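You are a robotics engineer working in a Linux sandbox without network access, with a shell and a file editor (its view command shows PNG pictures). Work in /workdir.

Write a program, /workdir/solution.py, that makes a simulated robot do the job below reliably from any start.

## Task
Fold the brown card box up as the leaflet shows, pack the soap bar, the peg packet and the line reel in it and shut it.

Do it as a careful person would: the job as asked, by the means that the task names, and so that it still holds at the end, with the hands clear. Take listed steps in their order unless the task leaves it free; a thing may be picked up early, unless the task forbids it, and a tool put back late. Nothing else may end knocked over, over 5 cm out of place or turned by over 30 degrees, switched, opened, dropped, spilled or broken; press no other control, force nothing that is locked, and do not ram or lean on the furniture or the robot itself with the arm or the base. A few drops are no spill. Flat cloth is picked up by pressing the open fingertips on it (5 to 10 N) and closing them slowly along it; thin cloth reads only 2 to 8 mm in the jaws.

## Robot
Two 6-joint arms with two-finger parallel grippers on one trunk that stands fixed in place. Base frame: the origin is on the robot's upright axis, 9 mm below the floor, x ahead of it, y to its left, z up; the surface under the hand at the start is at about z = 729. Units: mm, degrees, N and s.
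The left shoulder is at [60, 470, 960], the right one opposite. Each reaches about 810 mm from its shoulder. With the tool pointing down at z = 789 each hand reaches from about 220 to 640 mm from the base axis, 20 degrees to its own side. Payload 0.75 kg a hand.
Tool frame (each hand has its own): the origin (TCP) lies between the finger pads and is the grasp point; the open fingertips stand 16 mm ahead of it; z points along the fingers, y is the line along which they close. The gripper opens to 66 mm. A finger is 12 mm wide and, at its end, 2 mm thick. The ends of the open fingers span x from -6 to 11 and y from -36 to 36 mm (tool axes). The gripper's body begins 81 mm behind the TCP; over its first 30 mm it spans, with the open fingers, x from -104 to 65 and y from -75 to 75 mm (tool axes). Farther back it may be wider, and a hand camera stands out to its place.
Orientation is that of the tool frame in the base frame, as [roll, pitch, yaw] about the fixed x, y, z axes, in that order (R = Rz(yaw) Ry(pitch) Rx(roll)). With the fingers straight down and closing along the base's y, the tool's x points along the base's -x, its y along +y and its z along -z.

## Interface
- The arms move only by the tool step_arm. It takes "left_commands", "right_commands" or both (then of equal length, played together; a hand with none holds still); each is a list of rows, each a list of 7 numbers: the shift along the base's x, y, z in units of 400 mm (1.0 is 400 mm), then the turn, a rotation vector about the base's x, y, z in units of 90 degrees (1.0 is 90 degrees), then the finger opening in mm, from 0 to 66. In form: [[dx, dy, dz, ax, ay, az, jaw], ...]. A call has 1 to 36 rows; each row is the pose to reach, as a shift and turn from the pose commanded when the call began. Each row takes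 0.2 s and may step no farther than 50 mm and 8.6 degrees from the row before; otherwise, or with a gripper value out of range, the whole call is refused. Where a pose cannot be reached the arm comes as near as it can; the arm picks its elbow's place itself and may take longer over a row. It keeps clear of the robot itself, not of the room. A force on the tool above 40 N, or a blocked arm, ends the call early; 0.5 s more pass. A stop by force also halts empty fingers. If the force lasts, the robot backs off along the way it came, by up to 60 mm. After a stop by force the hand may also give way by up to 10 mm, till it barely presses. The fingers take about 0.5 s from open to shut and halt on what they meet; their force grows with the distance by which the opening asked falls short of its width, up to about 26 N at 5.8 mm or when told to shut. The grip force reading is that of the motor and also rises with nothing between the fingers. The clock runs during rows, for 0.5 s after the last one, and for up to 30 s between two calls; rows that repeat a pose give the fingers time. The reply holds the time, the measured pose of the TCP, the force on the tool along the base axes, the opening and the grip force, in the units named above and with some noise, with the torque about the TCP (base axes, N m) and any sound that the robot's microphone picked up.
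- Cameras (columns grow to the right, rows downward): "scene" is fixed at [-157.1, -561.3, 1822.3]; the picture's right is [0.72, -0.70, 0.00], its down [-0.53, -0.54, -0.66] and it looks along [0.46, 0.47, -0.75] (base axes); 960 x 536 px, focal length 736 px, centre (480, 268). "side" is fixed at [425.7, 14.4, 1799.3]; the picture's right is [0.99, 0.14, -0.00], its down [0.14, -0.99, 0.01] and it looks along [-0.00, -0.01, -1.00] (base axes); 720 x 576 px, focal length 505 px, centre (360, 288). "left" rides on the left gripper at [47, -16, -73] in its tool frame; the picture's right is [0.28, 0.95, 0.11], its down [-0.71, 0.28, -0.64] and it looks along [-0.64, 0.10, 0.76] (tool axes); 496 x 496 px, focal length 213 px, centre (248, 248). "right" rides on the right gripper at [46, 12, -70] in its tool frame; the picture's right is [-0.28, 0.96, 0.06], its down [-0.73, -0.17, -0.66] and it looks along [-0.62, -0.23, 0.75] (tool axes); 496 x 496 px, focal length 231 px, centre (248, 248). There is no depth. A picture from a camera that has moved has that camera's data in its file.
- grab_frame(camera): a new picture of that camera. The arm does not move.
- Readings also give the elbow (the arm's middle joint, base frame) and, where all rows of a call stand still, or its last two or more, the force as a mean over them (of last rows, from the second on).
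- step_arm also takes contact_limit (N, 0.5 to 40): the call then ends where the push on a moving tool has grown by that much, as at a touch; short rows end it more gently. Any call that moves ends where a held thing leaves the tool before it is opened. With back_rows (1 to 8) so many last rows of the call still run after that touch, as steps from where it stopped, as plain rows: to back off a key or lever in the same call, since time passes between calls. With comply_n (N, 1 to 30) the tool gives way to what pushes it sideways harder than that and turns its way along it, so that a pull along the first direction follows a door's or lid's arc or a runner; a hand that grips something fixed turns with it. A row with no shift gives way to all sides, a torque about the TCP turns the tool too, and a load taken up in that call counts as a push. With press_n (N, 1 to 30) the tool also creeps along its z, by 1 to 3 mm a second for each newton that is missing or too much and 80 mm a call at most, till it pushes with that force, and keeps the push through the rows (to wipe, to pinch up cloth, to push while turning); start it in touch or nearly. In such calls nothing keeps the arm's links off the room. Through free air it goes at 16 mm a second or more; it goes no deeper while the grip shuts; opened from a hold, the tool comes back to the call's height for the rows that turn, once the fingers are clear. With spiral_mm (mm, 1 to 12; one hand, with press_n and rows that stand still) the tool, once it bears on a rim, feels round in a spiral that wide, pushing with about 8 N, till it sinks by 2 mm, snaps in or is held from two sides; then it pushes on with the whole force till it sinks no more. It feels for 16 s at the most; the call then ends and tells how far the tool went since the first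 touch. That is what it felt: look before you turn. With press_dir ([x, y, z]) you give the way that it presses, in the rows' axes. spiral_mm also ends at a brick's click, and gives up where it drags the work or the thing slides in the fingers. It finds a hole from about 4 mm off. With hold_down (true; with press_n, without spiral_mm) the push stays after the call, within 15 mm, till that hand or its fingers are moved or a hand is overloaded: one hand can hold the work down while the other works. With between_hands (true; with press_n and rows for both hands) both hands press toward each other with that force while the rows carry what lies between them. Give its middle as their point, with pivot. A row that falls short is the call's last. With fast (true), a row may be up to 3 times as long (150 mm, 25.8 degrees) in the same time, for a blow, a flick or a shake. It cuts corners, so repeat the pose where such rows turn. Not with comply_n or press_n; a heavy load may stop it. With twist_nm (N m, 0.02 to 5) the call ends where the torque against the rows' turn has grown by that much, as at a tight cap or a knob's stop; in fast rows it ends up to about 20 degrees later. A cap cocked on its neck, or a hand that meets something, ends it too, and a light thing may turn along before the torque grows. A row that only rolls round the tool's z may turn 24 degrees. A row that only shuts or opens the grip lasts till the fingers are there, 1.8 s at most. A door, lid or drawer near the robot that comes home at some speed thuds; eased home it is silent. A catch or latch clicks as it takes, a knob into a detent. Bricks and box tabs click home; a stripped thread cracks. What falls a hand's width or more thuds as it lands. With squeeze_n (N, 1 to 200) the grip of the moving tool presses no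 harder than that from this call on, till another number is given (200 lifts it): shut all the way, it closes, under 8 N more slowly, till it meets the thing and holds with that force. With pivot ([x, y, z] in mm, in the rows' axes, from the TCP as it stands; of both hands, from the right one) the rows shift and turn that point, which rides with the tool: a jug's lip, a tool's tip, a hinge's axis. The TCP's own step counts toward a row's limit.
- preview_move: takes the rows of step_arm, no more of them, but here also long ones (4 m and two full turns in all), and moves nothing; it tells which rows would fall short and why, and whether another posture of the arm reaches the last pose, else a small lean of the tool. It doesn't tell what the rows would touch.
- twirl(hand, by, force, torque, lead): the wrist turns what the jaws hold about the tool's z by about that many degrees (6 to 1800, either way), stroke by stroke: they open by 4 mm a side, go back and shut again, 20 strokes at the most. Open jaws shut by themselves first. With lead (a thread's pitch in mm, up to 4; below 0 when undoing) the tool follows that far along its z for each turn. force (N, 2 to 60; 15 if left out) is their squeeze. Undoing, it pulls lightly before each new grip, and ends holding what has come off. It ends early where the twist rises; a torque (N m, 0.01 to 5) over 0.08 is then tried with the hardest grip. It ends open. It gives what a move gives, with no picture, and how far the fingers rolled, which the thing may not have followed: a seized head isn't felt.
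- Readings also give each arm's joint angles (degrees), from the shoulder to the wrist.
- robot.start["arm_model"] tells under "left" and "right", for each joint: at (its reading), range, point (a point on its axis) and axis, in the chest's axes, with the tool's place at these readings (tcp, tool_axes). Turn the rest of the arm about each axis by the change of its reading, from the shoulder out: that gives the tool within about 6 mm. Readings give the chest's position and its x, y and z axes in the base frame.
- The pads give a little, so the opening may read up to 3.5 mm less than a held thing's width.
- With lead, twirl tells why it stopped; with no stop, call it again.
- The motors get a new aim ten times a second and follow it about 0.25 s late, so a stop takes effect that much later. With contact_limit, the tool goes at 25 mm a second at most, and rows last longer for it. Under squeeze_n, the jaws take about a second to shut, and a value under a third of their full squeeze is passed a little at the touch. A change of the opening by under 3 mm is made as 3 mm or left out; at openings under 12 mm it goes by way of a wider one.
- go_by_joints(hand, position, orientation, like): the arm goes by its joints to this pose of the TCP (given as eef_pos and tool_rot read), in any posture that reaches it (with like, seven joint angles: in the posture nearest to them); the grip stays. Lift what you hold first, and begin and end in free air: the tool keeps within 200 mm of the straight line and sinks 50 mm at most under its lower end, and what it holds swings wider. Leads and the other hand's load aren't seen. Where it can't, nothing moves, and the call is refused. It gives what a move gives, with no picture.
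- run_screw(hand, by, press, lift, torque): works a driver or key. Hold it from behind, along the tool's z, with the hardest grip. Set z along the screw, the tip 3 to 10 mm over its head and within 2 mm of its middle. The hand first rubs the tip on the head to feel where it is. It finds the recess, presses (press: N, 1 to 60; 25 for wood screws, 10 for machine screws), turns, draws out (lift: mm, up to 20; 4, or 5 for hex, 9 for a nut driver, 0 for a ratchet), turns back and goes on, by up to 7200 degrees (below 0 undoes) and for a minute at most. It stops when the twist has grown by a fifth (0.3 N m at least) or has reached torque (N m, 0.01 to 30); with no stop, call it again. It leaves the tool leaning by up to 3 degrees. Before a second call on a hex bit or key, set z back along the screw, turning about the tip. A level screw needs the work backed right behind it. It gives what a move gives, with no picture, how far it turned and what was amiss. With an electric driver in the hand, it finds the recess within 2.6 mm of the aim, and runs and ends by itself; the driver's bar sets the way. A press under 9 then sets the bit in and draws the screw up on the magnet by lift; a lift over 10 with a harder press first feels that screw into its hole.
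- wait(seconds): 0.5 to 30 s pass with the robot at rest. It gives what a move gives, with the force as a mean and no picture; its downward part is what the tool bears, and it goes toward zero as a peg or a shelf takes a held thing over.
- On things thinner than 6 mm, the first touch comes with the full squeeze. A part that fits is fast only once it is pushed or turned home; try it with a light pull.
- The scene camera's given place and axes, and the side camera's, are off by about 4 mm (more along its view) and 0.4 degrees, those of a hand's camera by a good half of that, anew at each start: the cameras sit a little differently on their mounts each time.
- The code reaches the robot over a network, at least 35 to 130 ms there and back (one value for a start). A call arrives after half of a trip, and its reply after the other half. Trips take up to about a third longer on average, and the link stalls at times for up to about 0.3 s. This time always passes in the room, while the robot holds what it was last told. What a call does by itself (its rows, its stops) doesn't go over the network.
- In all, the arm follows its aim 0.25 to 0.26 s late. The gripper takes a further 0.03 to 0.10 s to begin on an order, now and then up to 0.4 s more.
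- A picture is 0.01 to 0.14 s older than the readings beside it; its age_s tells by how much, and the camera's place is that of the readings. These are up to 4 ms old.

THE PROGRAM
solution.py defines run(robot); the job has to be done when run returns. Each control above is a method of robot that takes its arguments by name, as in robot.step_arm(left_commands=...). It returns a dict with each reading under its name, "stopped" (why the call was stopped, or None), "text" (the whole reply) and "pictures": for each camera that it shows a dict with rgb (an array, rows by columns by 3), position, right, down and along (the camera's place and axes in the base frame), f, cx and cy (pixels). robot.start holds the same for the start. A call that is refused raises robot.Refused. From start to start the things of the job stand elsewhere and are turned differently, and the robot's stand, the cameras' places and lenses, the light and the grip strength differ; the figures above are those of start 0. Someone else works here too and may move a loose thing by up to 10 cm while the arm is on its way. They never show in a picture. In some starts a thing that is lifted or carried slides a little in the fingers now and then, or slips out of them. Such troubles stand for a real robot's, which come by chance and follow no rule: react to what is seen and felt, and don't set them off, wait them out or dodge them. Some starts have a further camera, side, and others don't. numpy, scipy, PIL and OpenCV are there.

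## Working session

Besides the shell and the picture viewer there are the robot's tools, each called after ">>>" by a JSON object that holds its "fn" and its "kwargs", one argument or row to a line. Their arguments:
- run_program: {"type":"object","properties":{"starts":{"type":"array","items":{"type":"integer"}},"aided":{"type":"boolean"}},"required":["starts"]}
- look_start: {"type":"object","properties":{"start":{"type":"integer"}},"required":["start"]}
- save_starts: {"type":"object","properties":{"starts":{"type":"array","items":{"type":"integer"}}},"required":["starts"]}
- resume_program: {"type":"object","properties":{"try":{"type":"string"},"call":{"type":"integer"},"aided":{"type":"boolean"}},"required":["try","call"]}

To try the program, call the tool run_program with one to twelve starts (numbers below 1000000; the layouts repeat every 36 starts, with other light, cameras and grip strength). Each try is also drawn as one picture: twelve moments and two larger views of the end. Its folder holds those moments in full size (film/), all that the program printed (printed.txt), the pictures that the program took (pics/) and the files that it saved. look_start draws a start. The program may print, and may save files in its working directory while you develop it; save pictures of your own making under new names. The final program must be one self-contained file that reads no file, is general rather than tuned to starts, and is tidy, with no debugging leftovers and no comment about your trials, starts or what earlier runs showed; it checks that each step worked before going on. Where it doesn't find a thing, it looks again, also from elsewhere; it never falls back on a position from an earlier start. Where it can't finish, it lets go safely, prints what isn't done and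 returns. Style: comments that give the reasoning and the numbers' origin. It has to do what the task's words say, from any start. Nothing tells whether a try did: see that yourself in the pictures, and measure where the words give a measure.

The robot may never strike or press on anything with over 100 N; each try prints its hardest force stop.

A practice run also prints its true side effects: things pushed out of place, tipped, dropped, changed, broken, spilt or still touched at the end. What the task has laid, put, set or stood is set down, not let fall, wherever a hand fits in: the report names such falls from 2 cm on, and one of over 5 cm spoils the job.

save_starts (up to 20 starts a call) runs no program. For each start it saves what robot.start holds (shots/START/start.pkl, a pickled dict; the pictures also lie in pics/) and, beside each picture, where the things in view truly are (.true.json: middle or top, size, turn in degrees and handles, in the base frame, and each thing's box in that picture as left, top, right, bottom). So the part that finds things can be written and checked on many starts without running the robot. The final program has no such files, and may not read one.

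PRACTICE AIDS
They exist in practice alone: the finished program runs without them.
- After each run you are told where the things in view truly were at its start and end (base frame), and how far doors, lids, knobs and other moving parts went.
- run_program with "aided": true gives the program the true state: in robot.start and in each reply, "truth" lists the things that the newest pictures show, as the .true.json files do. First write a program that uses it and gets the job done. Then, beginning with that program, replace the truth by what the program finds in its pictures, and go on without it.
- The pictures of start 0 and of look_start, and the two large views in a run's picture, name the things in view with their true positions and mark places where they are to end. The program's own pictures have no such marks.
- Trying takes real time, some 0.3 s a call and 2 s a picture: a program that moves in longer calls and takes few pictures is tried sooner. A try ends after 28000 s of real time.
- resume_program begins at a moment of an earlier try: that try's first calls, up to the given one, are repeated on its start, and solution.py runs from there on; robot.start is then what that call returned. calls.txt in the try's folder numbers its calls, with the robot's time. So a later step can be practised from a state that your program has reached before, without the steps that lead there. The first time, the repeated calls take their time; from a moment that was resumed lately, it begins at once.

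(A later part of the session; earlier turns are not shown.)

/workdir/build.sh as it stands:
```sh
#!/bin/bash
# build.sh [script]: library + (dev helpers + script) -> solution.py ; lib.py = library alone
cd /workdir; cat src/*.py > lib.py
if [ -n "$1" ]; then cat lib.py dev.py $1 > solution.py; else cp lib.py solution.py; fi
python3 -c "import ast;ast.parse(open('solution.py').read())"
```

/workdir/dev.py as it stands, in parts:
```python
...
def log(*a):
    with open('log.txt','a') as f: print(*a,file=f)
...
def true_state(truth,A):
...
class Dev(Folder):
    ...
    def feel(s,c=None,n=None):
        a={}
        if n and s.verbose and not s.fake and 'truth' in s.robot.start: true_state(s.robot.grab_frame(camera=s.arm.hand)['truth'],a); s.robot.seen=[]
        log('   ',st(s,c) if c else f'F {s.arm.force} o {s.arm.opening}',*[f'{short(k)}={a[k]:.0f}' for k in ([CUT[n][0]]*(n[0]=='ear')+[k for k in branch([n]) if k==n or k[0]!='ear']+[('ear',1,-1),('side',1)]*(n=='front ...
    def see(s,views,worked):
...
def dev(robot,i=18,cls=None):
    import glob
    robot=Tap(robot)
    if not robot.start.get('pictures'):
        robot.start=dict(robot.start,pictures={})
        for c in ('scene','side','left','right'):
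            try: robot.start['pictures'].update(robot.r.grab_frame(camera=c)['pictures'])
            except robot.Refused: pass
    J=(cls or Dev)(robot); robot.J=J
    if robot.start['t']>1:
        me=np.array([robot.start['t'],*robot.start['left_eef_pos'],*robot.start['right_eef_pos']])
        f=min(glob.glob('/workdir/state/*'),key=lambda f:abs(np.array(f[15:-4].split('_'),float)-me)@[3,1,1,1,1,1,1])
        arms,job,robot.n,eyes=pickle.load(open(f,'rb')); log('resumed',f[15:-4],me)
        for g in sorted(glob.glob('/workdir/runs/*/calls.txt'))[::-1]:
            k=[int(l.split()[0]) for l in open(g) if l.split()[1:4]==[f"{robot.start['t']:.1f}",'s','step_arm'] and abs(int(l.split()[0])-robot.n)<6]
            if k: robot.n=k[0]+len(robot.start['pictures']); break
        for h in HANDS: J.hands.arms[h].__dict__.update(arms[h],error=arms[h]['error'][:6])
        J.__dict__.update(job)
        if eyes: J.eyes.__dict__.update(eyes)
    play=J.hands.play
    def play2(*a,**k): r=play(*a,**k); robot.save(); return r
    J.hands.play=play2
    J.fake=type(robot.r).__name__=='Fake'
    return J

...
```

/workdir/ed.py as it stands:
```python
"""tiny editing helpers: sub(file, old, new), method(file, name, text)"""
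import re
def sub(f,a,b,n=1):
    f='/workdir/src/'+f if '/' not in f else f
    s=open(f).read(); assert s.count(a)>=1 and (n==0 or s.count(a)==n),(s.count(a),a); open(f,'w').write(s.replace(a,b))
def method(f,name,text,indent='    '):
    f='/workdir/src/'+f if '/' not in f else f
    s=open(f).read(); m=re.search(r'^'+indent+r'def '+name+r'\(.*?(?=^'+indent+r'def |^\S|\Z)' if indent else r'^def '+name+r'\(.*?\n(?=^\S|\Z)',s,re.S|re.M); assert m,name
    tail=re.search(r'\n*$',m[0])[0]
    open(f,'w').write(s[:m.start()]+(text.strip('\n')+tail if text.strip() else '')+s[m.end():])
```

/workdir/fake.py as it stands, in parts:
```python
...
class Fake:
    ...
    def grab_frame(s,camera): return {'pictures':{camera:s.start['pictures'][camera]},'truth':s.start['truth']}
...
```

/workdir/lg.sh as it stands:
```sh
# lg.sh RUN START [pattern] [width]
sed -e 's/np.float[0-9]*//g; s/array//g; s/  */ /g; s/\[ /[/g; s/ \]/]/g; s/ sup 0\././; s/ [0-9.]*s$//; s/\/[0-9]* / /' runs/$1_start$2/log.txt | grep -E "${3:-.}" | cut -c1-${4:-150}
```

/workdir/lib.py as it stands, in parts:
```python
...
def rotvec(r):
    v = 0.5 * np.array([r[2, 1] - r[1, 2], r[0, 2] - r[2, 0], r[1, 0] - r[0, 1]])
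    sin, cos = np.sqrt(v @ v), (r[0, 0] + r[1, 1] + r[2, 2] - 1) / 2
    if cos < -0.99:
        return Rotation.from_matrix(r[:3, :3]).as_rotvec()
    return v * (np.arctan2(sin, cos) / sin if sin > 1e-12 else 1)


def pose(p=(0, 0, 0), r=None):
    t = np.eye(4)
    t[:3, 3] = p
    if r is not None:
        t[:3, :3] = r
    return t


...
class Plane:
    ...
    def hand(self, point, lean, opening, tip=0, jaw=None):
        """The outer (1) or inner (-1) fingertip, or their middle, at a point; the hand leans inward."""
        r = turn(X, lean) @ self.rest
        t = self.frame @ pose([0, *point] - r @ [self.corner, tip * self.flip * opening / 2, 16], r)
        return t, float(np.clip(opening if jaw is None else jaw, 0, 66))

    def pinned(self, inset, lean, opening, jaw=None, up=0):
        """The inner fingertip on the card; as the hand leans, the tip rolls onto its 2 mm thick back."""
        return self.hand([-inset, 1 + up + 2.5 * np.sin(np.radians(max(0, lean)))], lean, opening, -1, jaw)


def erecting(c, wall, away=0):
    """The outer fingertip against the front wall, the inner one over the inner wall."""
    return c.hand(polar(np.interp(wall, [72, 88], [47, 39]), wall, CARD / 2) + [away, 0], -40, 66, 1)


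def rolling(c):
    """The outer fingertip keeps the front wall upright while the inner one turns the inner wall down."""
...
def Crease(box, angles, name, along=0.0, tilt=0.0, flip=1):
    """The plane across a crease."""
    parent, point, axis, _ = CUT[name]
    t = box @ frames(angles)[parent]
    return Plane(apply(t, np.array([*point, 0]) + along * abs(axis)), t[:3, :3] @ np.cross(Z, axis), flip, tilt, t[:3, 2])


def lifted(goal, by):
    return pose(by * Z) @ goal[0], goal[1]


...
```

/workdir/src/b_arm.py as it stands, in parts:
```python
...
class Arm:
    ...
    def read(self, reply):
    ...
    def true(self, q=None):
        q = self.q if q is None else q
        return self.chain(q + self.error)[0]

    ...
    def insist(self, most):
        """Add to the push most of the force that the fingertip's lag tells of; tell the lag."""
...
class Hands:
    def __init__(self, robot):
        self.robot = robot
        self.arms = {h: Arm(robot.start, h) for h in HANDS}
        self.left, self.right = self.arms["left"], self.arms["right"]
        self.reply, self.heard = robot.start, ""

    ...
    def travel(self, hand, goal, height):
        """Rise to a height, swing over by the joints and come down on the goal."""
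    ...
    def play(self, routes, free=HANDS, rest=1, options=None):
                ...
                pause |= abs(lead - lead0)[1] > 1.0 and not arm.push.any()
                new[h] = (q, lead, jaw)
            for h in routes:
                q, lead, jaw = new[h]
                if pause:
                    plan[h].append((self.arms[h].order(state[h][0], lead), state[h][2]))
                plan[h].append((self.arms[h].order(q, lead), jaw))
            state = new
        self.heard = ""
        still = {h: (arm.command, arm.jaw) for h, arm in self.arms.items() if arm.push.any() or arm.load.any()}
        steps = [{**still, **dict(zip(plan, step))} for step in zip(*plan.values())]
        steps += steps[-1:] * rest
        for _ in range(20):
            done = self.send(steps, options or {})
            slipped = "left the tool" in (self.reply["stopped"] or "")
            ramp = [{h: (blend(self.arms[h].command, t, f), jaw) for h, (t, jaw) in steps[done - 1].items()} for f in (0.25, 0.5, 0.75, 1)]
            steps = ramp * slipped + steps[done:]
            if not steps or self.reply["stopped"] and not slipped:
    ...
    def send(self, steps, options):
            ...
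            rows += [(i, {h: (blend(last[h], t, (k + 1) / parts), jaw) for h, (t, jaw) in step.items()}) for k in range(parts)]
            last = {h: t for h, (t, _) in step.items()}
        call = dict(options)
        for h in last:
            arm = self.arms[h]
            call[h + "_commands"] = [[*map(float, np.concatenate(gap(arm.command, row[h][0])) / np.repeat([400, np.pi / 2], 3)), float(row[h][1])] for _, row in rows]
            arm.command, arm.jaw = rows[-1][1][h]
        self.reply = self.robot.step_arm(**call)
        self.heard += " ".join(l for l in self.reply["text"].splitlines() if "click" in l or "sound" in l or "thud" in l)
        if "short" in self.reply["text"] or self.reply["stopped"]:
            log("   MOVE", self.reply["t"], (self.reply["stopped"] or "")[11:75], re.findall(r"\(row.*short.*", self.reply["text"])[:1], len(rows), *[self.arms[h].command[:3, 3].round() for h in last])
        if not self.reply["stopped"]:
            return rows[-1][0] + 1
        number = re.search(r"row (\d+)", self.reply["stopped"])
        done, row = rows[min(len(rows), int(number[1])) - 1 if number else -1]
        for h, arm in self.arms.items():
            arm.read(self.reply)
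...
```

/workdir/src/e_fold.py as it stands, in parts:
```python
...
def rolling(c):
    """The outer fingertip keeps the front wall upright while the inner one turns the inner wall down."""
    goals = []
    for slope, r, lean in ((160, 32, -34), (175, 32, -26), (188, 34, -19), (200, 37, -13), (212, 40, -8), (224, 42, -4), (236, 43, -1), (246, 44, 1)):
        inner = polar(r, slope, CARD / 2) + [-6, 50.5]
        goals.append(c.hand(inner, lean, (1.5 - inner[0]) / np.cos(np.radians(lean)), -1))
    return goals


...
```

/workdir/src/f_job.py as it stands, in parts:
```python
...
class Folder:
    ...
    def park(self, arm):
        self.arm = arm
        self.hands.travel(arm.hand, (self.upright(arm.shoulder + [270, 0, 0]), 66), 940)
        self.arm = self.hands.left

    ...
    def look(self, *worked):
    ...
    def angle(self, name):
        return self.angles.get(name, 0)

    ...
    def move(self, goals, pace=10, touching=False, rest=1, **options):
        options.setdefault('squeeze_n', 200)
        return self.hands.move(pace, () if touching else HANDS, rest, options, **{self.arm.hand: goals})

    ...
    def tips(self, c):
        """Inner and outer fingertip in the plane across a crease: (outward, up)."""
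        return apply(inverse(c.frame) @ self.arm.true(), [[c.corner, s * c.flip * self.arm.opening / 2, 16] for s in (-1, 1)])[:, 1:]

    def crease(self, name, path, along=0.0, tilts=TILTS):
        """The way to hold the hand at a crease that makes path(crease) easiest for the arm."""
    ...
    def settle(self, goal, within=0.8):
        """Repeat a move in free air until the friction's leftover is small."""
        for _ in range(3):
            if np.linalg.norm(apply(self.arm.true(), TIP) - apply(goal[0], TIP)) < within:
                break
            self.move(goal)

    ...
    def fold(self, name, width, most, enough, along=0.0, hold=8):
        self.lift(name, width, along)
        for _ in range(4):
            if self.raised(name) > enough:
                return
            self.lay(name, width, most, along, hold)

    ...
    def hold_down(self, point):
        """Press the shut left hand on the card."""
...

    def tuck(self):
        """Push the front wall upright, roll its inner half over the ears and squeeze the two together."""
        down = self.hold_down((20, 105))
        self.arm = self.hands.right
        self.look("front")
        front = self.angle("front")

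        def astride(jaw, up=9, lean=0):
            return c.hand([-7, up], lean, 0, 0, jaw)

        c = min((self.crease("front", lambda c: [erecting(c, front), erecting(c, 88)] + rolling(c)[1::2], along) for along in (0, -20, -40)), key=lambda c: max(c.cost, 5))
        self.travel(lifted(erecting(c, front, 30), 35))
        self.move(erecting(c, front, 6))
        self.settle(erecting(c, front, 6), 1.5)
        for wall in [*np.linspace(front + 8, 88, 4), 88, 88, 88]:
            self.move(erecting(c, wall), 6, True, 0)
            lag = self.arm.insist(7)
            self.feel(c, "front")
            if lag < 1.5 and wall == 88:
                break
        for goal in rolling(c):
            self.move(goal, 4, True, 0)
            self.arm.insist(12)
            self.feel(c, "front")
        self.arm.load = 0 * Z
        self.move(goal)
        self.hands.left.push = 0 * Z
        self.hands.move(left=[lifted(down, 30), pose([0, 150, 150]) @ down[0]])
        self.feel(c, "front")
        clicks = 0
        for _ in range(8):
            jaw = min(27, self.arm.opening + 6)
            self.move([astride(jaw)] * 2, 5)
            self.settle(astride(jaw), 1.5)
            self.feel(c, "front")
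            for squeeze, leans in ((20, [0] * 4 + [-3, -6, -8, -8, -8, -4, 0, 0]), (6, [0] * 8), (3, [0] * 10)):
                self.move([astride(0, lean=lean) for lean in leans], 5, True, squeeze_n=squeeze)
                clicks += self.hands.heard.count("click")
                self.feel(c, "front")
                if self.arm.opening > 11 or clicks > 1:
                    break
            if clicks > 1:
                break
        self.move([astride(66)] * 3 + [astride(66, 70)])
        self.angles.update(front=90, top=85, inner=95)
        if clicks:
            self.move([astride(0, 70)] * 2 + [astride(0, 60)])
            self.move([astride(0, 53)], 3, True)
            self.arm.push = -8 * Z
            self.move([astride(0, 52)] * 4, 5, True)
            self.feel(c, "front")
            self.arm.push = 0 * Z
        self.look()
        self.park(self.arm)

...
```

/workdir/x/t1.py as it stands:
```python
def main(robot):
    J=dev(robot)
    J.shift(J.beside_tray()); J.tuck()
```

```bash
cd /workdir; sh lg.sh 109 12 . 150 | tail -n +21
```

```text
 MOVE 897.8 row 2 (right hand): the held thing left the tool; the commanded [] 2 [317. 257. 728.] [335. 75. 749.]
 in -25.0,13.0 out 0.2,13.3 (89.1) P [-2.8 0.4 -3.9] F [-4.4 -16.1 9.3] o 25.2 g 6.3 front=90 top=99 inner=58 e+-=90 s+=92 
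 in -25.1,12.8 out 0.1,13.2 (89.8) P [0. 0. 0.] F [-4.3 -8.1 7.4] o 25.2 g 6.3 front=90 top=99 inner=58 e+-=90 s+=92 
 in -20.6,10.6 out 5.3,10.5 (63.2) P [0. 0. 0.] F [-1.5 -5.7 3.7] o 25.9 g 3.3 front=90 top=98 inner=59 e+-=90 s+=92 
 in -18.7,12.5 out 4.1,12.3 (71.5) P [0. 0. 0.] F [-5.7 -14.4 7.8] o 22.8 g 19.0 front=89 top=97 inner=63 e+-=90 s+=91 
 in -20.5,8.7 out 7.1,8.7 (50.9) P [0. 0. 0.] F [-4.2 -11.3 5.] o 27.6 g 1.7 front=89 top=98 inner=60 e+-=90 s+=91 
 in -18.0,11.4 out 5.0,11.2 (66.0) P [0. 0. 0.] F [-6.1 -14.7 6.6] o 23.0 g 19.4 front=89 top=96 inner=64 e+-=90 s+=91 
 in -18.9,8.5 out 7.0,8.5 (50.4) P [0. 0. 0.] F [-5.1 -13.6 4.5] o 25.9 g 2.8 front=89 top=98 inner=61 e+-=90 s+=91 
 in -17.9,11.1 out 5.4,10.9 (63.5) P [0. 0. 0.] F [-6.2 -15.8 7.2] o 23.3 g 18.0 front=89 top=96 inner=64 e+-=90 s+=91 
 in -19.2,8.3 out 6.7,8.4 (51.4) P [0. 0. 0.] F [4. 11.5 -6.1] o 25.9 g 3.6 front=89 top=98 inner=62 e+-=90 s+=91 
 in -19.5,10.9 out 4.0,10.7 (69.5) P [0. 0. 0.] F [-5.7 -15.6 6.4] o 23.5 g 17.7 front=89 top=96 inner=64 e+-=90 s+=91 
 in -19.8,7.4 out 6.4,7.4 (49.4) P [0. 0. 0.] F [7.1 16.4 -5.5] o 26.2 g 2.9 front=89 top=98 inner=62 e+-=90 s+=91 
 in -18.6,10.1 out 4.9,10.0 (63.7) P [0. 0. 0.] F [-5.6 -15.3 5.1] o 23.5 g 17.9 front=89 top=96 inner=64 e+-=90 s+=91 
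 in -20.8,8.7 out 6.6,8.7 (52.7) P [0. 0. 0.] F [-4.6 -12.5 3.9] o 27.4 g 2.4 front=89 top=98 inner=60 e+-=90 s+=91 
 in -19.0,11.3 out 4.0,11.0 (70.1) P [0. 0. 0.] F [-5.2 -14.4 6.1] o 23.0 g 19.3 front=89 top=96 inner=64 e+-=90 s+=91 
 in -20.0,9.0 out 5.9,9.0 (56.7) P [0. 0. 0.] F [-5.2 -13.2 4.5] o 25.9 g 1.8 front=89 top=98 inner=61 e+-=90 s+=91 
 in -19.2,11.6 out 3.8,11.5 (71.9) P [0. 0. 0.] F [-5.2 -14.5 5.4] o 23.0 g 18.5 front=89 top=96 inner=64 e+-=90 s+=91 
 in -19.9,9.7 out 5.8,9.7 (58.9) P [0. 0. 0.] F [-4.9 -13.4 4.8] o 25.7 g 2.1 front=89 top=98 inner=61 e+-=90 s+=91 
 in -19.2,12.0 out 3.6,11.7 (72.8) P [0. 0. 0.] F [-5.3 -15. 6.4] o 22.8 g 18.0 front=89 top=96 inner=64 e+-=90 s+=91 
537 t964 pose [347.5 160.4] 25.4 inner=35 top=77 front=52 | err 31.2 inner+60 top+7 front+36.43 3.0s BAD
541 t968 pose [347.5 160.4] 25.4 | err 0.4.74
```

```bash
cd /workdir; cat > /tmp/e.py <<'E'
from ed import *
sub('e_fold.py','(212, 40, -8), (224, 42, -4), (236, 43, -1), (246, 44, 1)','(212, 41, -8), (224, 44, -4), (236, 46, -1), (246, 48, 1)')
sub('f_job.py','''        def astride(jaw, up=9, lean=0):''','''        def astride(jaw, up=2, lean=2):''')
sub('f_job.py','jaw = min(27, self.arm.opening + 6)','jaw = min(32, self.arm.opening + 6)')
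sub('f_job.py','''            for squeeze, leans in ((20, [0] * 4 + [-3, -6, -8, -8, -8, -4, 0, 0]), (6, [0] * 8), (3, [0] * 10)):
                self.move([astride(0, lean=lean) for lean in leans], 5, True, squeeze_n=squeeze)''','''            for squeeze, rows in ((20, 12), (6, 8), (3, 10)):
                self.move([astride(0)] * rows, 5, True, squeeze_n=squeeze)''')
sub('f_job.py','for _ in range(8):\n            jaw','for _ in range(4):\n            jaw')
E
PYTHONPATH=. python3 /tmp/e.py; ./build.sh x/t1.py
```

```text
(no output)
```

>>> {"fn": "resume_program", "kwargs": {
  "try": "103_start12",
  "call": 440,
  "aided": true
}}

```text
start 12: the program ran to its end; ended at 945 s after 86 calls; force stops 0; side effects: none; picture: runs/110_start12/film.png
truly, at the start (base frame, mm): brown card box middle [441.0, 279.0, 718.0], turned -12.0 degrees; soap bar middle [430.0, -14.0, 731.0], turned 132.0 degrees; brown card box inside top [442.0, 281.0, 720.0], turned -12.0 degrees; peg packet middle [413.0, -103.0, 731.0], turned 170.0 degrees; line reel middle [427.0, -182.0, 732.0], turned -142.0 degrees; small white tray middle [419.0, -96.0, 723.0], turned 173.0 degrees; brown card box left side middle [322.0, 305.0, 718.0], turned to 0.0 degrees (shut 90.0, open 0.0); brown card box inner wall middle [406.0, 111.0, 718.0], turned to -0.0 degrees (shut 90.0, open 0.0); brown card box left front ear middle [298.0, 192.0, 718.0], turned to -0.0 degrees (shut 90.0, open 0.0); brown card box front wall middle [417.0, 167.0, 718.0], turned to -0.0 degrees (shut 90.0, open 0.0); brown card box left back ear middle [346.0, 417.0, 718.0], turned to 0.0 degrees (shut 90.0, open 0.0); brown card box wall top middle [411.0, 139.0, 718.0], turned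 to -0.0 degrees (shut 90.0, open 0.0); brown card box back wall middle [465.0, 392.0, 718.0], turned to -0.0 degrees (shut 90.0, open 0.0); brown card box right side middle [561.0, 254.0, 718.0], turned to 0.0 degrees (shut 90.0, open 0.0); brown card box right front ear middle [537.0, 141.0, 718.0], turned to -0.0 degrees (shut 90.0, open 0.0); brown card box right back ear middle [584.0, 366.0, 718.0], turned to 0.0 degrees (shut 90.0, open 0.0)
truly, at the end (base frame, mm): brown card box middle [346.0, 152.0, 718.0], turned 24.0 degrees; soap bar middle [432.0, -19.0, 731.0], turned 132.0 degrees; brown card box inside top [345.0, 154.0, 720.0], turned 24.0 degrees; peg packet middle [415.0, -108.0, 731.0], turned 170.0 degrees; line reel middle [428.0, -187.0, 732.0], turned -142.0 degrees; brown card box right lid wing middle [355.0, 406.0, 718.0], turned to 0.1 degrees (shut 90.0, open 0.0); brown card box lid middle [254.0, 357.0, 718.0], turned to 0.0 degrees (shut 90.0, open 0.0); brown card box lid flap middle [211.0, 453.0, 718.0], turned to 0.1 degrees (shut 90.0, open 0.0); brown card box right back ear middle [373.0, 262.0, 745.0], turned to 83.9 degrees (shut 90.0, open 0.0); brown card box back wall middle [299.0, 257.0, 718.0], turned to -0.0 degrees (shut 90.0, open 0.0); brown card box left lid wing middle [151.0, 315.0, 718.0], turned to 0.1 degrees (shut 90.0, open 0.0); brown card box left back ear middle [247.0, 205.0, 744.0], turned to 85.4 degrees (shut 90.0, open 0.0); brown card box right side middle [435.0, 192.0, 744.0], turned to 87.3 degrees (shut 90.0, open 0.0); brown card box left side middle [257.0, 113.0, 744.0], turned to 89.0 degrees (shut 90.0, open 0.0); brown card box right front ear middle [444.0, 100.0, 745.0], turned to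 85.3 degrees (shut 90.0, open 0.0); brown card box inner wall middle [383.0, 69.0, 770.0], turned to 36.3 degrees (shut 90.0, open 0.0)
truly, parts that move: brown card box left side turns from 90 (shut) to 0 (open) degrees: 0 at the start, 0 to 90.5 on the way, 89 at the end; brown card box inner wall turns from 90 (shut) to 0 (open) degrees: -0 at the start, -0 to 67.9 on the way, 36.3 at the end; brown card box left front ear turns from 90 (shut) to 0 (open) degrees: -0 at the start, -0 to 94.3 on the way, 86.6 at the end; brown card box front wall turns from 90 (shut) to 0 (open) degrees: -0 at the start, -0 to 90.6 on the way, 52.3 at the end; brown card box left back ear turns from 90 (shut) to 0 (open) degrees: 0 at the start, 0 to 85.7 on the way, 85.4 at the end; brown card box wall top turns from 90 (shut) to 0 (open) degrees: -0 at the start, -0 to 98.9 on the way, 76.7 at the end; brown card box back wall turns from 90 (shut) to 0 (open) degrees: -0 at the start, -0 to 1 on the way, -0 at the end; brown card box right side turns from 90 (shut) to 0 (open) degrees: 0 at the start, 0 to 91.6 on the way, 87.3 at the end
```

```bash
cd /workdir; sh lg.sh 110 12 . 150 | tail -n +19
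```

```text
 in -43.6,43.2 out 0.6,32.6 (89.0) P [-3. 1. -0.7] F [-6.7 -16.2 5.8] o 45.4 g 0.6 front=91 top=95 inner=8 e+-=99 s+=92 
 in -43.9,38.8 out -0.0,32.3 (90.0) P [-2.3 1.9 -4.2] F [-6.3 -20. 12.6] o 44.4 g 6.1 front=91 top=94 inner=15 e+-=98 s+=92 
 in -38.5,20.8 out 0.3,18.1 (89.1) P [-2.4 1.5 -3.9] F [-4.9 -13.7 7.2] o 38.9 g 2.1 front=91 top=99 inner=36 e+-=93 s+=91 
 MOVE 898.6 row 2 (right hand): the held thing left the tool; the commanded [] 2 [316. 257. 728.] [337. 77. 749.]
 in -33.5,9.9 out 0.3,9.3 (88.2) P [-2.3 0.7 -2.5] F [1.7 -1.3 4.7] o 33.8 g 3.0 front=90 top=99 inner=50 e+-=90 s+=91 
 MOVE 903.1 row 2 (right hand): the held thing left the tool; the commanded [] 2 [316. 257. 728.] [339. 75. 746.]
 in -26.8,7.8 out 0.3,8.3 (87.9) P [-1.7 1. -2.9] F [-1.1 -5.3 7.4] o 27.1 g 7.8 front=90 top=98 inner=58 e+-=90 s+=91 
 in -27.5,7.9 out -0.6,8.2 (94.3) P [0. 0. 0.] F [0.4 2.4 3.] o 26.9 g 6.8 front=90 top=98 inner=59 e+-=90 s+=91 
 in -24.0,2.1 out 8.4,3.2 (20.8) P [0. 0. 0.] F [-7.4 -18. 4.] o 32.4 g 1.5 front=90 top=98 inner=56 e+-=90 s+=91 
 in -20.3,2.1 out 6.2,3.0 (25.8) P [0. 0. 0.] F [0. 1.2 5.6] o 26.6 g 18.2 front=89 top=95 inner=65 e+-=90 s+=91 
 in -22.5,2.2 out 9.8,3.3 (18.7) P [0. 0. 0.] F [-2. -3.8 1.6] o 32.4 g 3.2 front=89 top=97 inner=57 e+-=90 s+=91 
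 in -20.0,2.4 out 6.9,3.4 (26.0) P [0. 0. 0.] F [-7.2 -18. 5.1] o 26.9 g 17.8 front=89 top=96 inner=64 e+-=90 s+=91 
 in -23.4,2.1 out 9.7,3.2 (18.2) P [0. 0. 0.] F [-4.9 -12.8 4.5] o 33.1 g 4.2 front=89 top=97 inner=56 e+-=90 s+=91 
 in -20.1,2.2 out 6.5,3.2 (26.1) P [0. 0. 0.] F [-7.6 -17.9 4.6] o 26.6 g 18.1 front=89 top=95 inner=66 e+-=90 s+=91 
 in -23.4,1.7 out 8.8,2.8 (17.7) P [0. 0. 0.] F [7.1 14.9 -4.7] o 32.2 g 2.4 front=89 top=97 inner=57 e+-=90 s+=91 
 in -20.1,1.9 out 5.8,2.7 (25.4) P [0. 0. 0.] F [2. 4.1 -3.6] o 25.9 g 18.9 front=89 top=93 inner=68 e+-=90 s+=91 
522 t937 pose [344.7 154.] 24.6 inner=36 top=77 front=52 | err 1.6 inner+57 top+6 front+38.54 2.9s BAD
```

```bash
cd /workdir && cat > /tmp/e.py <<'E'
from ed import *
s=open('src/f_job.py').read()
a=s.index('        self.arm.load = 0 * Z\n        self.move(goal)'); b=s.index('        self.angles.update(front=90')
s=s[:a]+'''        self.arm.load = 0 * Z
        for _ in range(5):
            jaw = min(32, self.arm.opening + 6)
            self.move([astride(jaw)] * 2, 5)
            self.settle(astride(jaw), 1.5)
            self.feel(c, "front")
            for leans in ([2] * 6, [0, -2, -4, -4], [-6, -8, -10, -10]):
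                self.move([astride(0, lean=lean) for lean in leans], 5, True, squeeze_n=20)
                self.feel(c, "front")
            if self.arm.opening < 15:
                break
        self.hands.left.push = 0 * Z
        self.hands.move(left=[lifted(down, 30), pose([0, 150, 150]) @ down[0]])
        clicks = 0
        for _ in range(4):
            self.move([astride(20, 6)] * 3, 5)
            self.settle(astride(20, 6), 1.5)
            for squeeze, rows in ((20, 12), (6, 8), (3, 10)):
                self.move([astride(0, 8, 0)] * rows, 5, True, squeeze_n=squeeze)
                clicks += self.hands.heard.count("click")
                self.feel(c, "front")
                if self.arm.opening > 11 or clicks > 1:
                    break
            if clicks > 1:
                break
        self.move([astride(66, 8, 0)] * 3 + [astride(66, 70, 0)])
'''+s[b:]
open('src/f_job.py','w').write(s)
sub('f_job.py','''            return c.hand([-7, up], lean, 0, 0, jaw)''','''            return c.hand([-3.5 - (jaw < 40) * jaw / 3.5, up], lean, 0, 0, jaw)''')
sub('f_job.py','''up=2, lean=2''','''up=3, lean=2''')
E
PYTHONPATH=. python3 /tmp/e.py; ./build.sh x/t1.py
```

```text
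(no output)
```

>>> {"fn": "resume_program", "kwargs": {
  "try": "103_start12",
  "call": 440,
  "aided": true
}}

```text
start 12: the program ran to its end; ended at 1004 s after 134 calls; force stops 0; side effects: none; picture: runs/111_start12/film.png
truly, at the start (base frame, mm): brown card box middle [441.0, 279.0, 718.0], turned -12.0 degrees; soap bar middle [430.0, -14.0, 731.0], turned 132.0 degrees; brown card box inside top [442.0, 281.0, 720.0], turned -12.0 degrees; peg packet middle [413.0, -103.0, 731.0], turned 170.0 degrees; line reel middle [427.0, -182.0, 732.0], turned -142.0 degrees; small white tray middle [419.0, -96.0, 723.0], turned 173.0 degrees; brown card box left side middle [322.0, 305.0, 718.0], turned to 0.0 degrees (shut 90.0, open 0.0); brown card box inner wall middle [406.0, 111.0, 718.0], turned to -0.0 degrees (shut 90.0, open 0.0); brown card box left front ear middle [298.0, 192.0, 718.0], turned to -0.0 degrees (shut 90.0, open 0.0); brown card box front wall middle [417.0, 167.0, 718.0], turned to -0.0 degrees (shut 90.0, open 0.0); brown card box left back ear middle [346.0, 417.0, 718.0], turned to 0.0 degrees (shut 90.0, open 0.0); brown card box wall top middle [411.0, 139.0, 718.0], turned to -0.0 degrees (shut 90.0, open 0.0); brown card box back wall middle [465.0, 392.0, 718.0], turned to -0.0 degrees (shut 90.0, open 0.0); brown card box right side middle [561.0, 254.0, 718.0], turned to 0.0 degrees (shut 90.0, open 0.0); brown card box right front ear middle [537.0, 141.0, 718.0], turned to -0.0 degrees (shut 90.0, open 0.0); brown card box right back ear middle [584.0, 366.0, 718.0], turned to 0.0 degrees (shut 90.0, open 0.0)
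truly, at the end (base frame, mm): brown card box middle [351.0, 152.0, 718.0], turned 24.0 degrees; soap bar middle [432.0, -19.0, 731.0], turned 132.0 degrees; brown card box inside top [351.0, 154.0, 720.0], turned 24.0 degrees; peg packet middle [415.0, -108.0, 731.0], turned 170.0 degrees; line reel middle [428.0, -187.0, 732.0], turned -142.0 degrees; brown card box right lid wing middle [360.0, 406.0, 718.0], turned to 0.1 degrees (shut 90.0, open 0.0); brown card box lid middle [260.0, 357.0, 718.0], turned to 0.1 degrees (shut 90.0, open 0.0); brown card box lid flap middle [217.0, 453.0, 718.0], turned to 0.0 degrees (shut 90.0, open 0.0); brown card box right back ear middle [377.0, 261.0, 744.0], turned to 84.0 degrees (shut 90.0, open 0.0); brown card box back wall middle [304.0, 257.0, 718.0], turned to -0.2 degrees (shut 90.0, open 0.0); brown card box left lid wing middle [156.0, 314.0, 718.0], turned to 0.1 degrees (shut 90.0, open 0.0); brown card box left back ear middle [253.0, 205.0, 744.0], turned to 85.5 degrees (shut 90.0, open 0.0); brown card box right side middle [439.0, 192.0, 744.0], turned to 90.5 degrees (shut 90.0, open 0.0); brown card box left side middle [263.0, 113.0, 744.0], turned to 90.4 degrees (shut 90.0, open 0.0); brown card box wall top middle [386.0, 74.0, 769.0], turned to 87.9 degrees (shut 90.0, open 0.0); brown card box right front ear middle [447.0, 101.0, 743.0], turned to 89.6 degrees (shut 90.0, open 0.0)
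truly, parts that move: brown card box left side turns from 90 (shut) to 0 (open) degrees: 0 at the start, 0 to 90.6 on the way, 90.4 at the end; brown card box inner wall turns from 90 (shut) to 0 (open) degrees: -0 at the start, -0 to 107.3 on the way, 91.3 at the end; brown card box left front ear turns from 90 (shut) to 0 (open) degrees: -0 at the start, -0 to 93.6 on the way, 89.6 at the end; brown card box front wall turns from 90 (shut) to 0 (open) degrees: -0 at the start, -0 to 90.6 on the way, 89.4 at the end; brown card box left back ear turns from 90 (shut) to 0 (open) degrees: 0 at the start, 0 to 85.7 on the way, 85.5 at the end; brown card box wall top turns from 90 (shut) to 0 (open) degrees: -0 at the start, -0 to 99 on the way, 87.9 at the end; brown card box back wall turns from 90 (shut) to 0 (open) degrees: -0 at the start, -0.2 to 2 on the way, -0.2 at the end; brown card box right side turns from 90 (shut) to 0 (open) degrees: 0 at the start, 0 to 91.6 on the way, 90.5 at the end
```

```bash
cd /workdir; sh lg.sh 111 12 . 150 | tail -n +23
```

```text
 MOVE 899.0 row 2 (right hand): the held thing left the tool; the commanded [] 2 [317. 253. 728.] [338. 74. 743.]
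 in -26.8,7.9 out 0.8,8.3 (84.3) P [-2.7 1.8 -4.8] F [-6. -19.2 10.] o 27.6 g 4.4 front=90 top=99 inner=58 e+-=90 s+=92 
 in -29.6,4.5 out 1.6,5.4 (73.7) P [0. 0. 0.] F [-2.7 -6.3 -4.2] o 31.2 g 2.1 front=90 top=98 inner=57 e+-=90 s+=92 
 in -24.7,7.7 out 1.2,8.2 (81.6) P [0. 0. 0.] F [7.3 23.7 -3.9] o 25.9 g 17.3 front=89 top=96 inner=64 e+-=90 s+=91 
 in -23.1,7.2 out 1.5,5.1 (73.5) P [0. 0. 0.] F [7.8 23.5 -6.] o 24.7 g 18.6 front=89 top=95 inner=65 e+-=90 s+=91 
 in -21.9,8.4 out 1.7,4.0 (66.9) P [0. 0. 0.] F [4.4 15.8 -4.8] o 24.0 g 18.9 front=89 top=94 inner=66 e+-=90 s+=91 
 in -27.9,2.3 out 2.6,3.2 (51.0) P [0. 0. 0.] F [-8.3 -16.8 4.] o 30.5 g 0.6 front=89 top=97 inner=60 e+-=90 s+=91 
 in -24.3,8.8 out 1.4,9.3 (81.4) P [0. 0. 0.] F [5.6 20.4 -4.8] o 25.7 g 19.1 front=89 top=94 inner=66 e+-=90 s+=91 
 in -22.9,8.7 out 1.5,6.6 (77.1) P [0. 0. 0.] F [7.3 22.1 -5.7] o 24.5 g 17.6 front=89 top=93 inner=67 e+-=90 s+=91 
 in -21.8,8.3 out 1.6,4.0 (68.0) P [0. 0. 0.] F [7.4 20.4 -6.6] o 23.8 g 18.0 front=89 top=93 inner=68 e+-=90 s+=91 
 in -27.4,3.7 out 2.6,4.8 (61.4) P [0. 0. 0.] F [-8.1 -17.7 4.] o 30.0 g 0.8 front=89 top=97 inner=60 e+-=90 s+=91 
 in -20.9,8.4 out 1.9,8.8 (77.6) P [0. 0. 0.] F [5.3 17. -4.3] o 22.8 g 16.9 front=89 top=87 inner=76 e+-=90 s+=91 
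 in -16.7,6.3 out 1.9,4.8 (68.2) P [0. 0. 0.] F [5.1 15.3 -5.9] o 18.7 g 18.8 front=89 top=80 inner=88 e+-=90 s+=91 
 in -14.0,7.1 out 1.6,4.3 (69.8) P [0. 0. 0.] F [5.6 14. -4.5] o 15.8 g 18.4 front=89 top=74 inner=96 e+-=90 s+=91 
 in -19.3,1.8 out 3.0,2.8 (42.7) P [0. 0. 0.] F [5.1 10.5 -4.6] o 22.3 g 0.6 front=89 top=75 inner=96 e+-=90 s+=91 
 in -6.4,2.9 out 2.2,3.2 (56.0) P [0. 0. 0.] F [5.8 13.6 -3.9] o 8.6 g 19.4 front=90 top=73 inner=107 e+-=90 s+=91 
 in -7.1,2.5 out 1.8,1.9 (46.1) P [0. 0. 0.] F [8.9 18.8 -4.9] o 8.9 g 19.0 front=90 top=74 inner=107 e+-=90 s+=91 
 in -10.1,2.6 out 1.6,0.6 (20.7) P [0. 0. 0.] F [7.8 18.1 -8.5] o 11.8 g 20.6 front=90 top=74 inner=104 e+-=90 s+=91 
 in -6.6,6.0 out 1.8,6.0 (73.6) P [0. 0. 0.] F [8.9 19.9 0.1] o 8.4 g 19.8 front=90 top=83 inner=97 e+-=90 s+=91 
 in -6.7,6.1 out 1.7,6.1 (74.8) P [0. 0. 0.] F [9. 19.8 0.] o 8.4 g 18.9 front=90 top=83 inner=97 e+-=90 s+=91 
 in -6.7,6.2 out 1.7,6.2 (75.1) P [0. 0. 0.] F [8.8 19.7 -0.1] o 8.4 g 19.5 front=90 top=83 inner=97 e+-=90 s+=91 
 in -7.5,6.5 out 0.9,6.5 (82.3) P [0. 0. 0.] F [8.9 20.3 -5.9] o 8.4 g 19.5 front=90 top=85 inner=96 e+-=90 s+=91 
 in -7.5,6.6 out 0.9,6.6 (82.4) P [0. 0. 0.] F [8.7 20. -5.9] o 8.4 g 19.5 front=90 top=85 inner=96 e+-=90 s+=91 
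 in -7.5,6.7 out 0.9,6.7 (82.2) P [0. 0. 0.] F [9. 19.7 -6.2] o 8.4 g 19.7 front=90 top=85 inner=96 e+-=90 s+=91 
 in -8.1,7.0 out 0.3,7.0 (87.4) P [0. 0. 0.] F [9.1 20.1 -0.] o 8.4 g 19.0 front=90 top=86 inner=94 e+-=90 s+=90 
 in -8.1,7.0 out 0.3,7.0 (87.4) P [0. 0. 0.] F [8.6 19.1 0.1] o 8.4 g 19.0 front=90 top=86 inner=94 e+-=90 s+=90 
 in -8.1,7.0 out 0.3,7.0 (87.4) P [0. 0. 0.] F [8. 18.8 0.1] o 8.4 g 19.2 front=90 top=86 inner=94 e+-=90 s+=90 
 in -8.2,6.5 out 0.2,6.5 (88.0) P [0. 0. 0.] F [8.8 20. -0.2] o 8.4 g 22.4 front=90 top=88 inner=93 e+-=90 s+=90 
 in -8.2,6.7 out 0.2,6.7 (88.4) P [0. 0. 0.] F [8.6 19.8 -0.] o 8.4 g 22.1 front=90 top=88 inner=93 e+-=90 s+=90 
 in -8.2,6.8 out 0.2,6.8 (88.4) P [0. 0. 0.] F [9. 19.9 -0.1] o 8.4 g 22.8 front=90 top=88 inner=93 e+-=90 s+=90 
570 t999 pose [350.1 153.9] 24.5 s-=90 inner=91 e--=90 e+-=90 | err 3.4 inner+4 top-3 e---6 e+--6.72
```

```bash
cd /workdir; cat > /tmp/e.py <<'E'
from ed import *
method('f_job.py','tuck','''
    def tuck(self):
        """Push the front wall upright, roll its inner half over the ears and squeeze the two together."""
        down = self.hold_down((20, 105))
        self.arm = self.hands.right
        self.look("front")
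        front, self.hands.clicks = self.angle("front"), 0

        def astride(jaw, up=3, lean=2):
            return c.hand([-6 - (jaw < 40) * jaw / 5, up], lean, 0, 0, jaw)

        def straddle(up):
            jaw = np.clip(self.arm.opening + 6, 18, 32)
            self.move([astride(jaw, up)] * 2, 5)
            self.settle(astride(jaw, up), 1.5)

        c = min((self.crease("front", lambda c: [erecting(c, front), erecting(c, 88)] + rolling(c)[1::2], along) for along in (0, -20, -40)), key=lambda c: max(c.cost, 5))
        self.travel(lifted(erecting(c, front, 30), 35))
        self.settle(erecting(c, front, 6), 1.5)
        for wall in [*np.linspace(front + 8, 88, 4), 88, 88, 88]:
            self.move(erecting(c, wall), 6, True, 0)
            if self.arm.insist(7) < 1.5 and wall == 88:
                break
        self.feel(c, "front")
        for goal in rolling(c):
            self.move(goal, 4, True, 0)
            self.arm.insist(12)
        self.feel(c, "front")
        self.arm.load = 0 * Z
        for _ in range(6):
            if not 12 < self.arm.opening < 36:
                break
            straddle(3)
            self.move([astride(0, lean=lean) for lean in [2] * 6 + [0, -2, -4, -6] + [-8] * 8], 5, True)
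            self.feel(c, "front")
        self.hands.left.push = 0 * Z
        self.hands.move(left=[lifted(down, 30), pose([0, 150, 150]) @ down[0]])
        for _ in range(4):
            if self.hands.clicks > 1 or self.arm.opening > 20:
                break
            straddle(7)
            for squeeze in (200, 6, 3):
                self.move([astride(0, 8, 0)] * 9, 5, True, squeeze_n=squeeze)
            self.feel(c, "front")
        self.move([(self.arm.true(), 66)] * 3 + [astride(66, 75, 0)])
        if self.hands.clicks:
            self.angles.update({"front": 90, "top": 86, "inner": 93, **{name: 90 for s in (-1, 1) for name in (("side", s), ("ear", s, -1))}})
        self.look(*["front", "inner"] * (not self.hands.clicks))
        self.park(self.arm)
''')
sub('b_arm.py','self.reply, self.heard = robot.start, ""','self.reply, self.clicks = robot.start, 0')
sub('b_arm.py','''        self.heard = ""
''','')
sub('b_arm.py','''        self.heard += " ".join(l for l in self.reply["text"].splitlines() if "click" in l or "sound" in l or "thud" in l)''','''        self.clicks += self.reply["text"].count("click")''')
sub('/workdir/dev.py',"s.hands.heard)","'clicks %d'%s.hands.clicks if n=='front' else '')")
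sub('/workdir/dev.py',"    J=(cls or Dev)(robot); robot.J=J\n","    J=(cls or Dev)(robot); robot.J=J\n")
E
PYTHONPATH=. python3 /tmp/e.py; cat > x/s2.py <<'E'
def main(robot):
    J=dev(robot); c=Crease(J.box,J.angles,('side',-1),0,0,-1)
    def chk(tag):
        a={}; T=J.robot.grab_frame(camera='scene')['truth']; B,_=true_state(T,a)
        log(tag,J.tips(c)[0],J.arm.force,None if B is None else (B[:3,3],np.degrees(rotvec(B))))
    chk('pressed')
    J.arm.push=0*Z
    up=lambda h,lean=47,tilt=0,o=40:Crease(J.box,J.angles,('side',-1),0,tilt,-1).pinned(12,lean,o,up=h)
    J.move([up(9)]*3+[up(9,o=66)]*2); chk('up')
    for tag,g in (('tilt+',up(6,47,10,66)),('tilt-',up(6,47,-10,66)),('lean',up(6,57,0,66)),('tilt++',up(6,47,20,66)),('tilt--',up(6,47,-20,66)),('upright',up(3,0,0,66)),('lean',up(6,55,0,66))):
        J.move([g,g,up(14,o=66)]); chk(tag)
E
./build.sh x/s2.py
```

```text
(no output)
```

>>> {"fn": "resume_program", "kwargs": {
  "try": "103_start22",
  "call": 114,
  "aided": true
}}

```text
start 22: the program ran to its end; ended at 220 s after 21 calls; force stops 0; side effects: none; picture: runs/112_start22/film.png
truly, at the start (base frame, mm): brown card box middle [450.0, 240.0, 726.0], turned -12.0 degrees; soap bar middle [258.0, -55.0, 738.0], turned -91.0 degrees; brown card box inside top [450.0, 242.0, 727.0], turned -12.0 degrees; peg packet middle [331.0, -106.0, 740.0], turned -70.0 degrees; line reel middle [402.0, -176.0, 740.0], turned -155.0 degrees; small white tray middle [333.0, -107.0, 730.0], turned -125.0 degrees; brown card box left side middle [330.0, 266.0, 726.0], turned to 0.0 degrees (shut 90.0, open 0.0); brown card box left back ear middle [354.0, 377.0, 726.0], turned to 0.0 degrees (shut 90.0, open 0.0);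 brown card box left front ear middle [307.0, 153.0, 726.0], turned to -0.0 degrees (shut 90.0, open 0.0); brown card box back wall middle [474.0, 352.0, 726.0], turned to -0.0 degrees (shut 90.0, open 0.0); brown card box inner wall middle [414.0, 72.0, 726.0], turned to -0.0 degrees (shut 90.0, open 0.0); brown card box front wall middle [426.0, 128.0, 726.0], turned to -0.0 degrees (shut 90.0, open 0.0); brown card box wall top middle [420.0, 100.0, 726.0], turned to -0.0 degrees (shut 90.0, open 0.0); brown card box right side middle [569.0, 215.0, 726.0], turned to 0.0 degrees (shut 90.0, open 0.0); brown card box left lid wing middle [388.0, 486.0, 726.0], turned to 0.0 degrees (shut 90.0, open 0.0); brown card box lid middle [497.0, 460.0, 726.0], turned to 0.0 degrees (shut 90.0, open 0.0)
truly, at the end (base frame, mm): brown card box middle [397.0, 225.0, 726.0], turned 9.0 degrees; soap bar middle [258.0, -55.0, 738.0], turned -91.0 degrees; brown card box inside top [397.0, 227.0, 727.0], turned 9.0 degrees; peg packet middle [331.0, -106.0, 740.0], turned -70.0 degrees; line reel middle [402.0, -176.0, 740.0], turned -155.0 degrees; brown card box left side middle [284.0, 209.0, 744.0], turned to 45.4 degrees (shut 90.0, open 0.0); brown card box left front ear middle [301.0, 95.0, 744.0], turned to -0.1 degrees (shut 90.0, open 0.0); brown card box left back ear middle [267.0, 322.0, 744.0], turned to 1.3 degrees (shut 90.0, open 0.0); brown card box front wall middle [414.0, 112.0, 726.0], turned to 0.0 degrees (shut 90.0, open 0.0); brown card box back wall middle [380.0, 339.0, 726.0], turned to 0.0 degrees (shut 90.0, open 0.0); brown card box wall top middle [418.0, 83.0, 726.0], turned to 0.6 degrees (shut 90.0, open 0.0); brown card box inner wall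 middle [423.0, 55.0, 726.0], turned to 0.7 degrees (shut 90.0, open 0.0); brown card box right side middle [518.0, 244.0, 726.0], turned to 0.2 degrees (shut 90.0, open 0.0); brown card box left lid wing middle [253.0, 434.0, 726.0], turned to 1.3 degrees (shut 90.0, open 0.0); brown card box lid middle [364.0, 447.0, 726.0], turned to -0.0 degrees (shut 90.0, open 0.0); brown card box right front ear middle [535.0, 130.0, 726.0], turned to 0.7 degrees (shut 90.0, open 0.0)
truly, parts that move: brown card box left side turns from 90 (shut) to 0 (open) degrees: 0 at the start, 0 to 90.7 on the way, 45.4 at the end; brown card box left back ear turns from 90 (shut) to 0 (open) degrees: 0 at the start, -0.2 to 1.3 on the way, 1.3 at the end; brown card box left front ear turns from 90 (shut) to 0 (open) degrees: -0 at the start, -0.1 to 0.1 on the way, -0.1 at the end; brown card box back wall turns from 90 (shut) to 0 (open) degrees: -0 at the start, -3.5 to 4.1 on the way, 0 at the end; brown card box inner wall turns from 90 (shut) to 0 (open) degrees: -0 at the start, -0 to 1.4 on the way, 0.7 at the end; brown card box front wall turns from 90 (shut) to 0 (open) degrees: -0 at the start, -0 to 1.7 on the way, 0 at the end; brown card box wall top turns from 90 (shut) to 0 (open) degrees: -0 at the start, -0 to 1.4 on the way, 0.6 at the end; brown card box right side turns from 90 (shut) to 0 (open) degrees: 0 at the start, 0 to 0.2 on the way, 0.2 at the end
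```

```bash
cd /workdir; sh lg.sh 112 22 . 170
```

```text
resumed 196.2_303.1_213.2_756.4_326.5_-464.0_963.5 [196.2 303.1 212.9 756. 326.5 -464. 963.3]
pressed [-10.9 3.] [0.5 0.1 7.3] (([392.2, 227.6, 726.]), ([0., 0., 9.]))
up [-15.4 18.1] [8.7 -4.5 -6.] (([397.8, 225.8, 750.1]), ([-0.7, -6.2, 8.6]))
tilt+ [-13.7 21.7] [-5.6 4.2 2.2] (([395.9, 225.8, 752.9]), ([-0.6, -5.7, 8.6]))
tilt- [-13.3 20.2] [9.7 -5.7 -6.5] (([395.7, 226.4, 748.9]), ([-0.6, -4. , 8.5]))
lean [-13.3 18.5] [8.9 -4.7 -5.7] (([394.9, 225.9, 754.5]), ([-0. , -8.7, 8.6]))
tilt++ [-11.4 18.] [-7.8 4.6 2.1] (([393.4, 229. , 739.9]), ([5.9, 0.4, 8.9]))
tilt-- [-13. 19.9] [8.5 -6.5 -4.6] (([395.4, 226.2, 742.2]), ([-8. , -0.9, 8.4]))
upright [-11.2 18.7] [-7.9 4.6 3.1] (([397.1, 225.5, 725.8]), ([0. , 0. , 8.5]))
lean [-12.5 19.4] [9.5 -4.4 -5.2] (([397.1, 225.5, 725.8]), ([0. , 0. , 8.5]))
```

```bash
cd /workdir; sh lg.sh 103 35 . 150 | sed -n '5,25p;36,52p'
```

```text
56 t107 pose [383.9 224.7] 12.7 | err 1.1.71
 # crease s- 2.6 (0, -1)
 # -2.9 -2.4 -2.2 57.0
 # -2.9 -3.0 -2.6 57.2
 # -2.9 -3.3 -2.9 57.0
 in -5.5,0.5 out 51.5,-2.4 (-2.7) F [-1.8 -0.9 18.6] o 57.0 g 6.8 
 in -4.3,1.7 out 25.7,33.6 (52.6) F [-7. 4.7 18.5] o 43.8 g 0.1 s-=0 
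76 t144 s- [386.8 222.7] 12.3 s-=0 | err 1.0.71
 # crease s- 2.2 (0, -1)
 # -2.6 -2.1 -2.0 56.8
 # -2.6 -2.7 -2.6 56.8
 in -5.0,0.4 out 51.8,-2.2 (-2.4) F [1.3 -5.1 19.5] o 56.8 g 7.7 
 in -4.0,1.8 out 25.8,33.7 (52.6) F [-7. 5.1 18.7] o 43.6 g 0.1 s-=0 
93 t177 s- [388. 223.] 11.7 s-=0 | err 1.1.71
 # crease s- 2.3 (0, -1)
 # -3.3 -2.8 -2.9 57.4
 # -3.3 -3.1 -3.0 57.4
 # -3.3 -3.3 -3.0 57.4
 # -3.3 -3.5 -3.4 52.4
 in -1.0,0.3 out 51.3,-2.8 (-3.1) F [-4.9 -0.8 25.6] o 52.4 g 7.6 
 in -0.7,1.7 out 32.1,37.3 (49.3) F [-14.9 7.5 25.8] o 48.4 g 5.8 s-=51 
 # [44. 45. 154. 36. 22.]
 in -43.9,2.1 out -23.5,16.9 (144.3) F [0.1 0.5 21.4] o 25.2 g 8.8 s-=147 
160 t292 s- [400.8 221.] 11.4 e-+=-12 e--=-12 s-=87 | err 1.0.72
 # spot [390 230 12] 0
 # crease s+ 5.2 (0, 1)
 # -2.8 -2.3 -2.4 57.2
 # -2.8 -2.8 -2.5 57.2
 # -2.8 -3.1 -2.7 57.2
 # -2.8 -3.3 -2.9 52.8
 in -3.6,0.9 out 49.1,-1.8 (-2.0) F [-0.8 1.3 17.1] o 52.8 g 5.4 
 in -5.3,2.6 out 24.8,34.1 (54.0) F [7.4 0.1 16.3] o 43.6 g 0.0 s+=3 
181 t331 s+ [394.2 220.3] 12.5 s+=3 | err 1.3.69
 # crease s+ 4.7 (0, 1)
 # -2.8 -2.3 -2.3 57.2
 # -2.8 -2.8 -2.4 57.2
 # -2.8 -3.2 -2.6 57.2
 # -2.8 -3.4 -3.0 51.2
```

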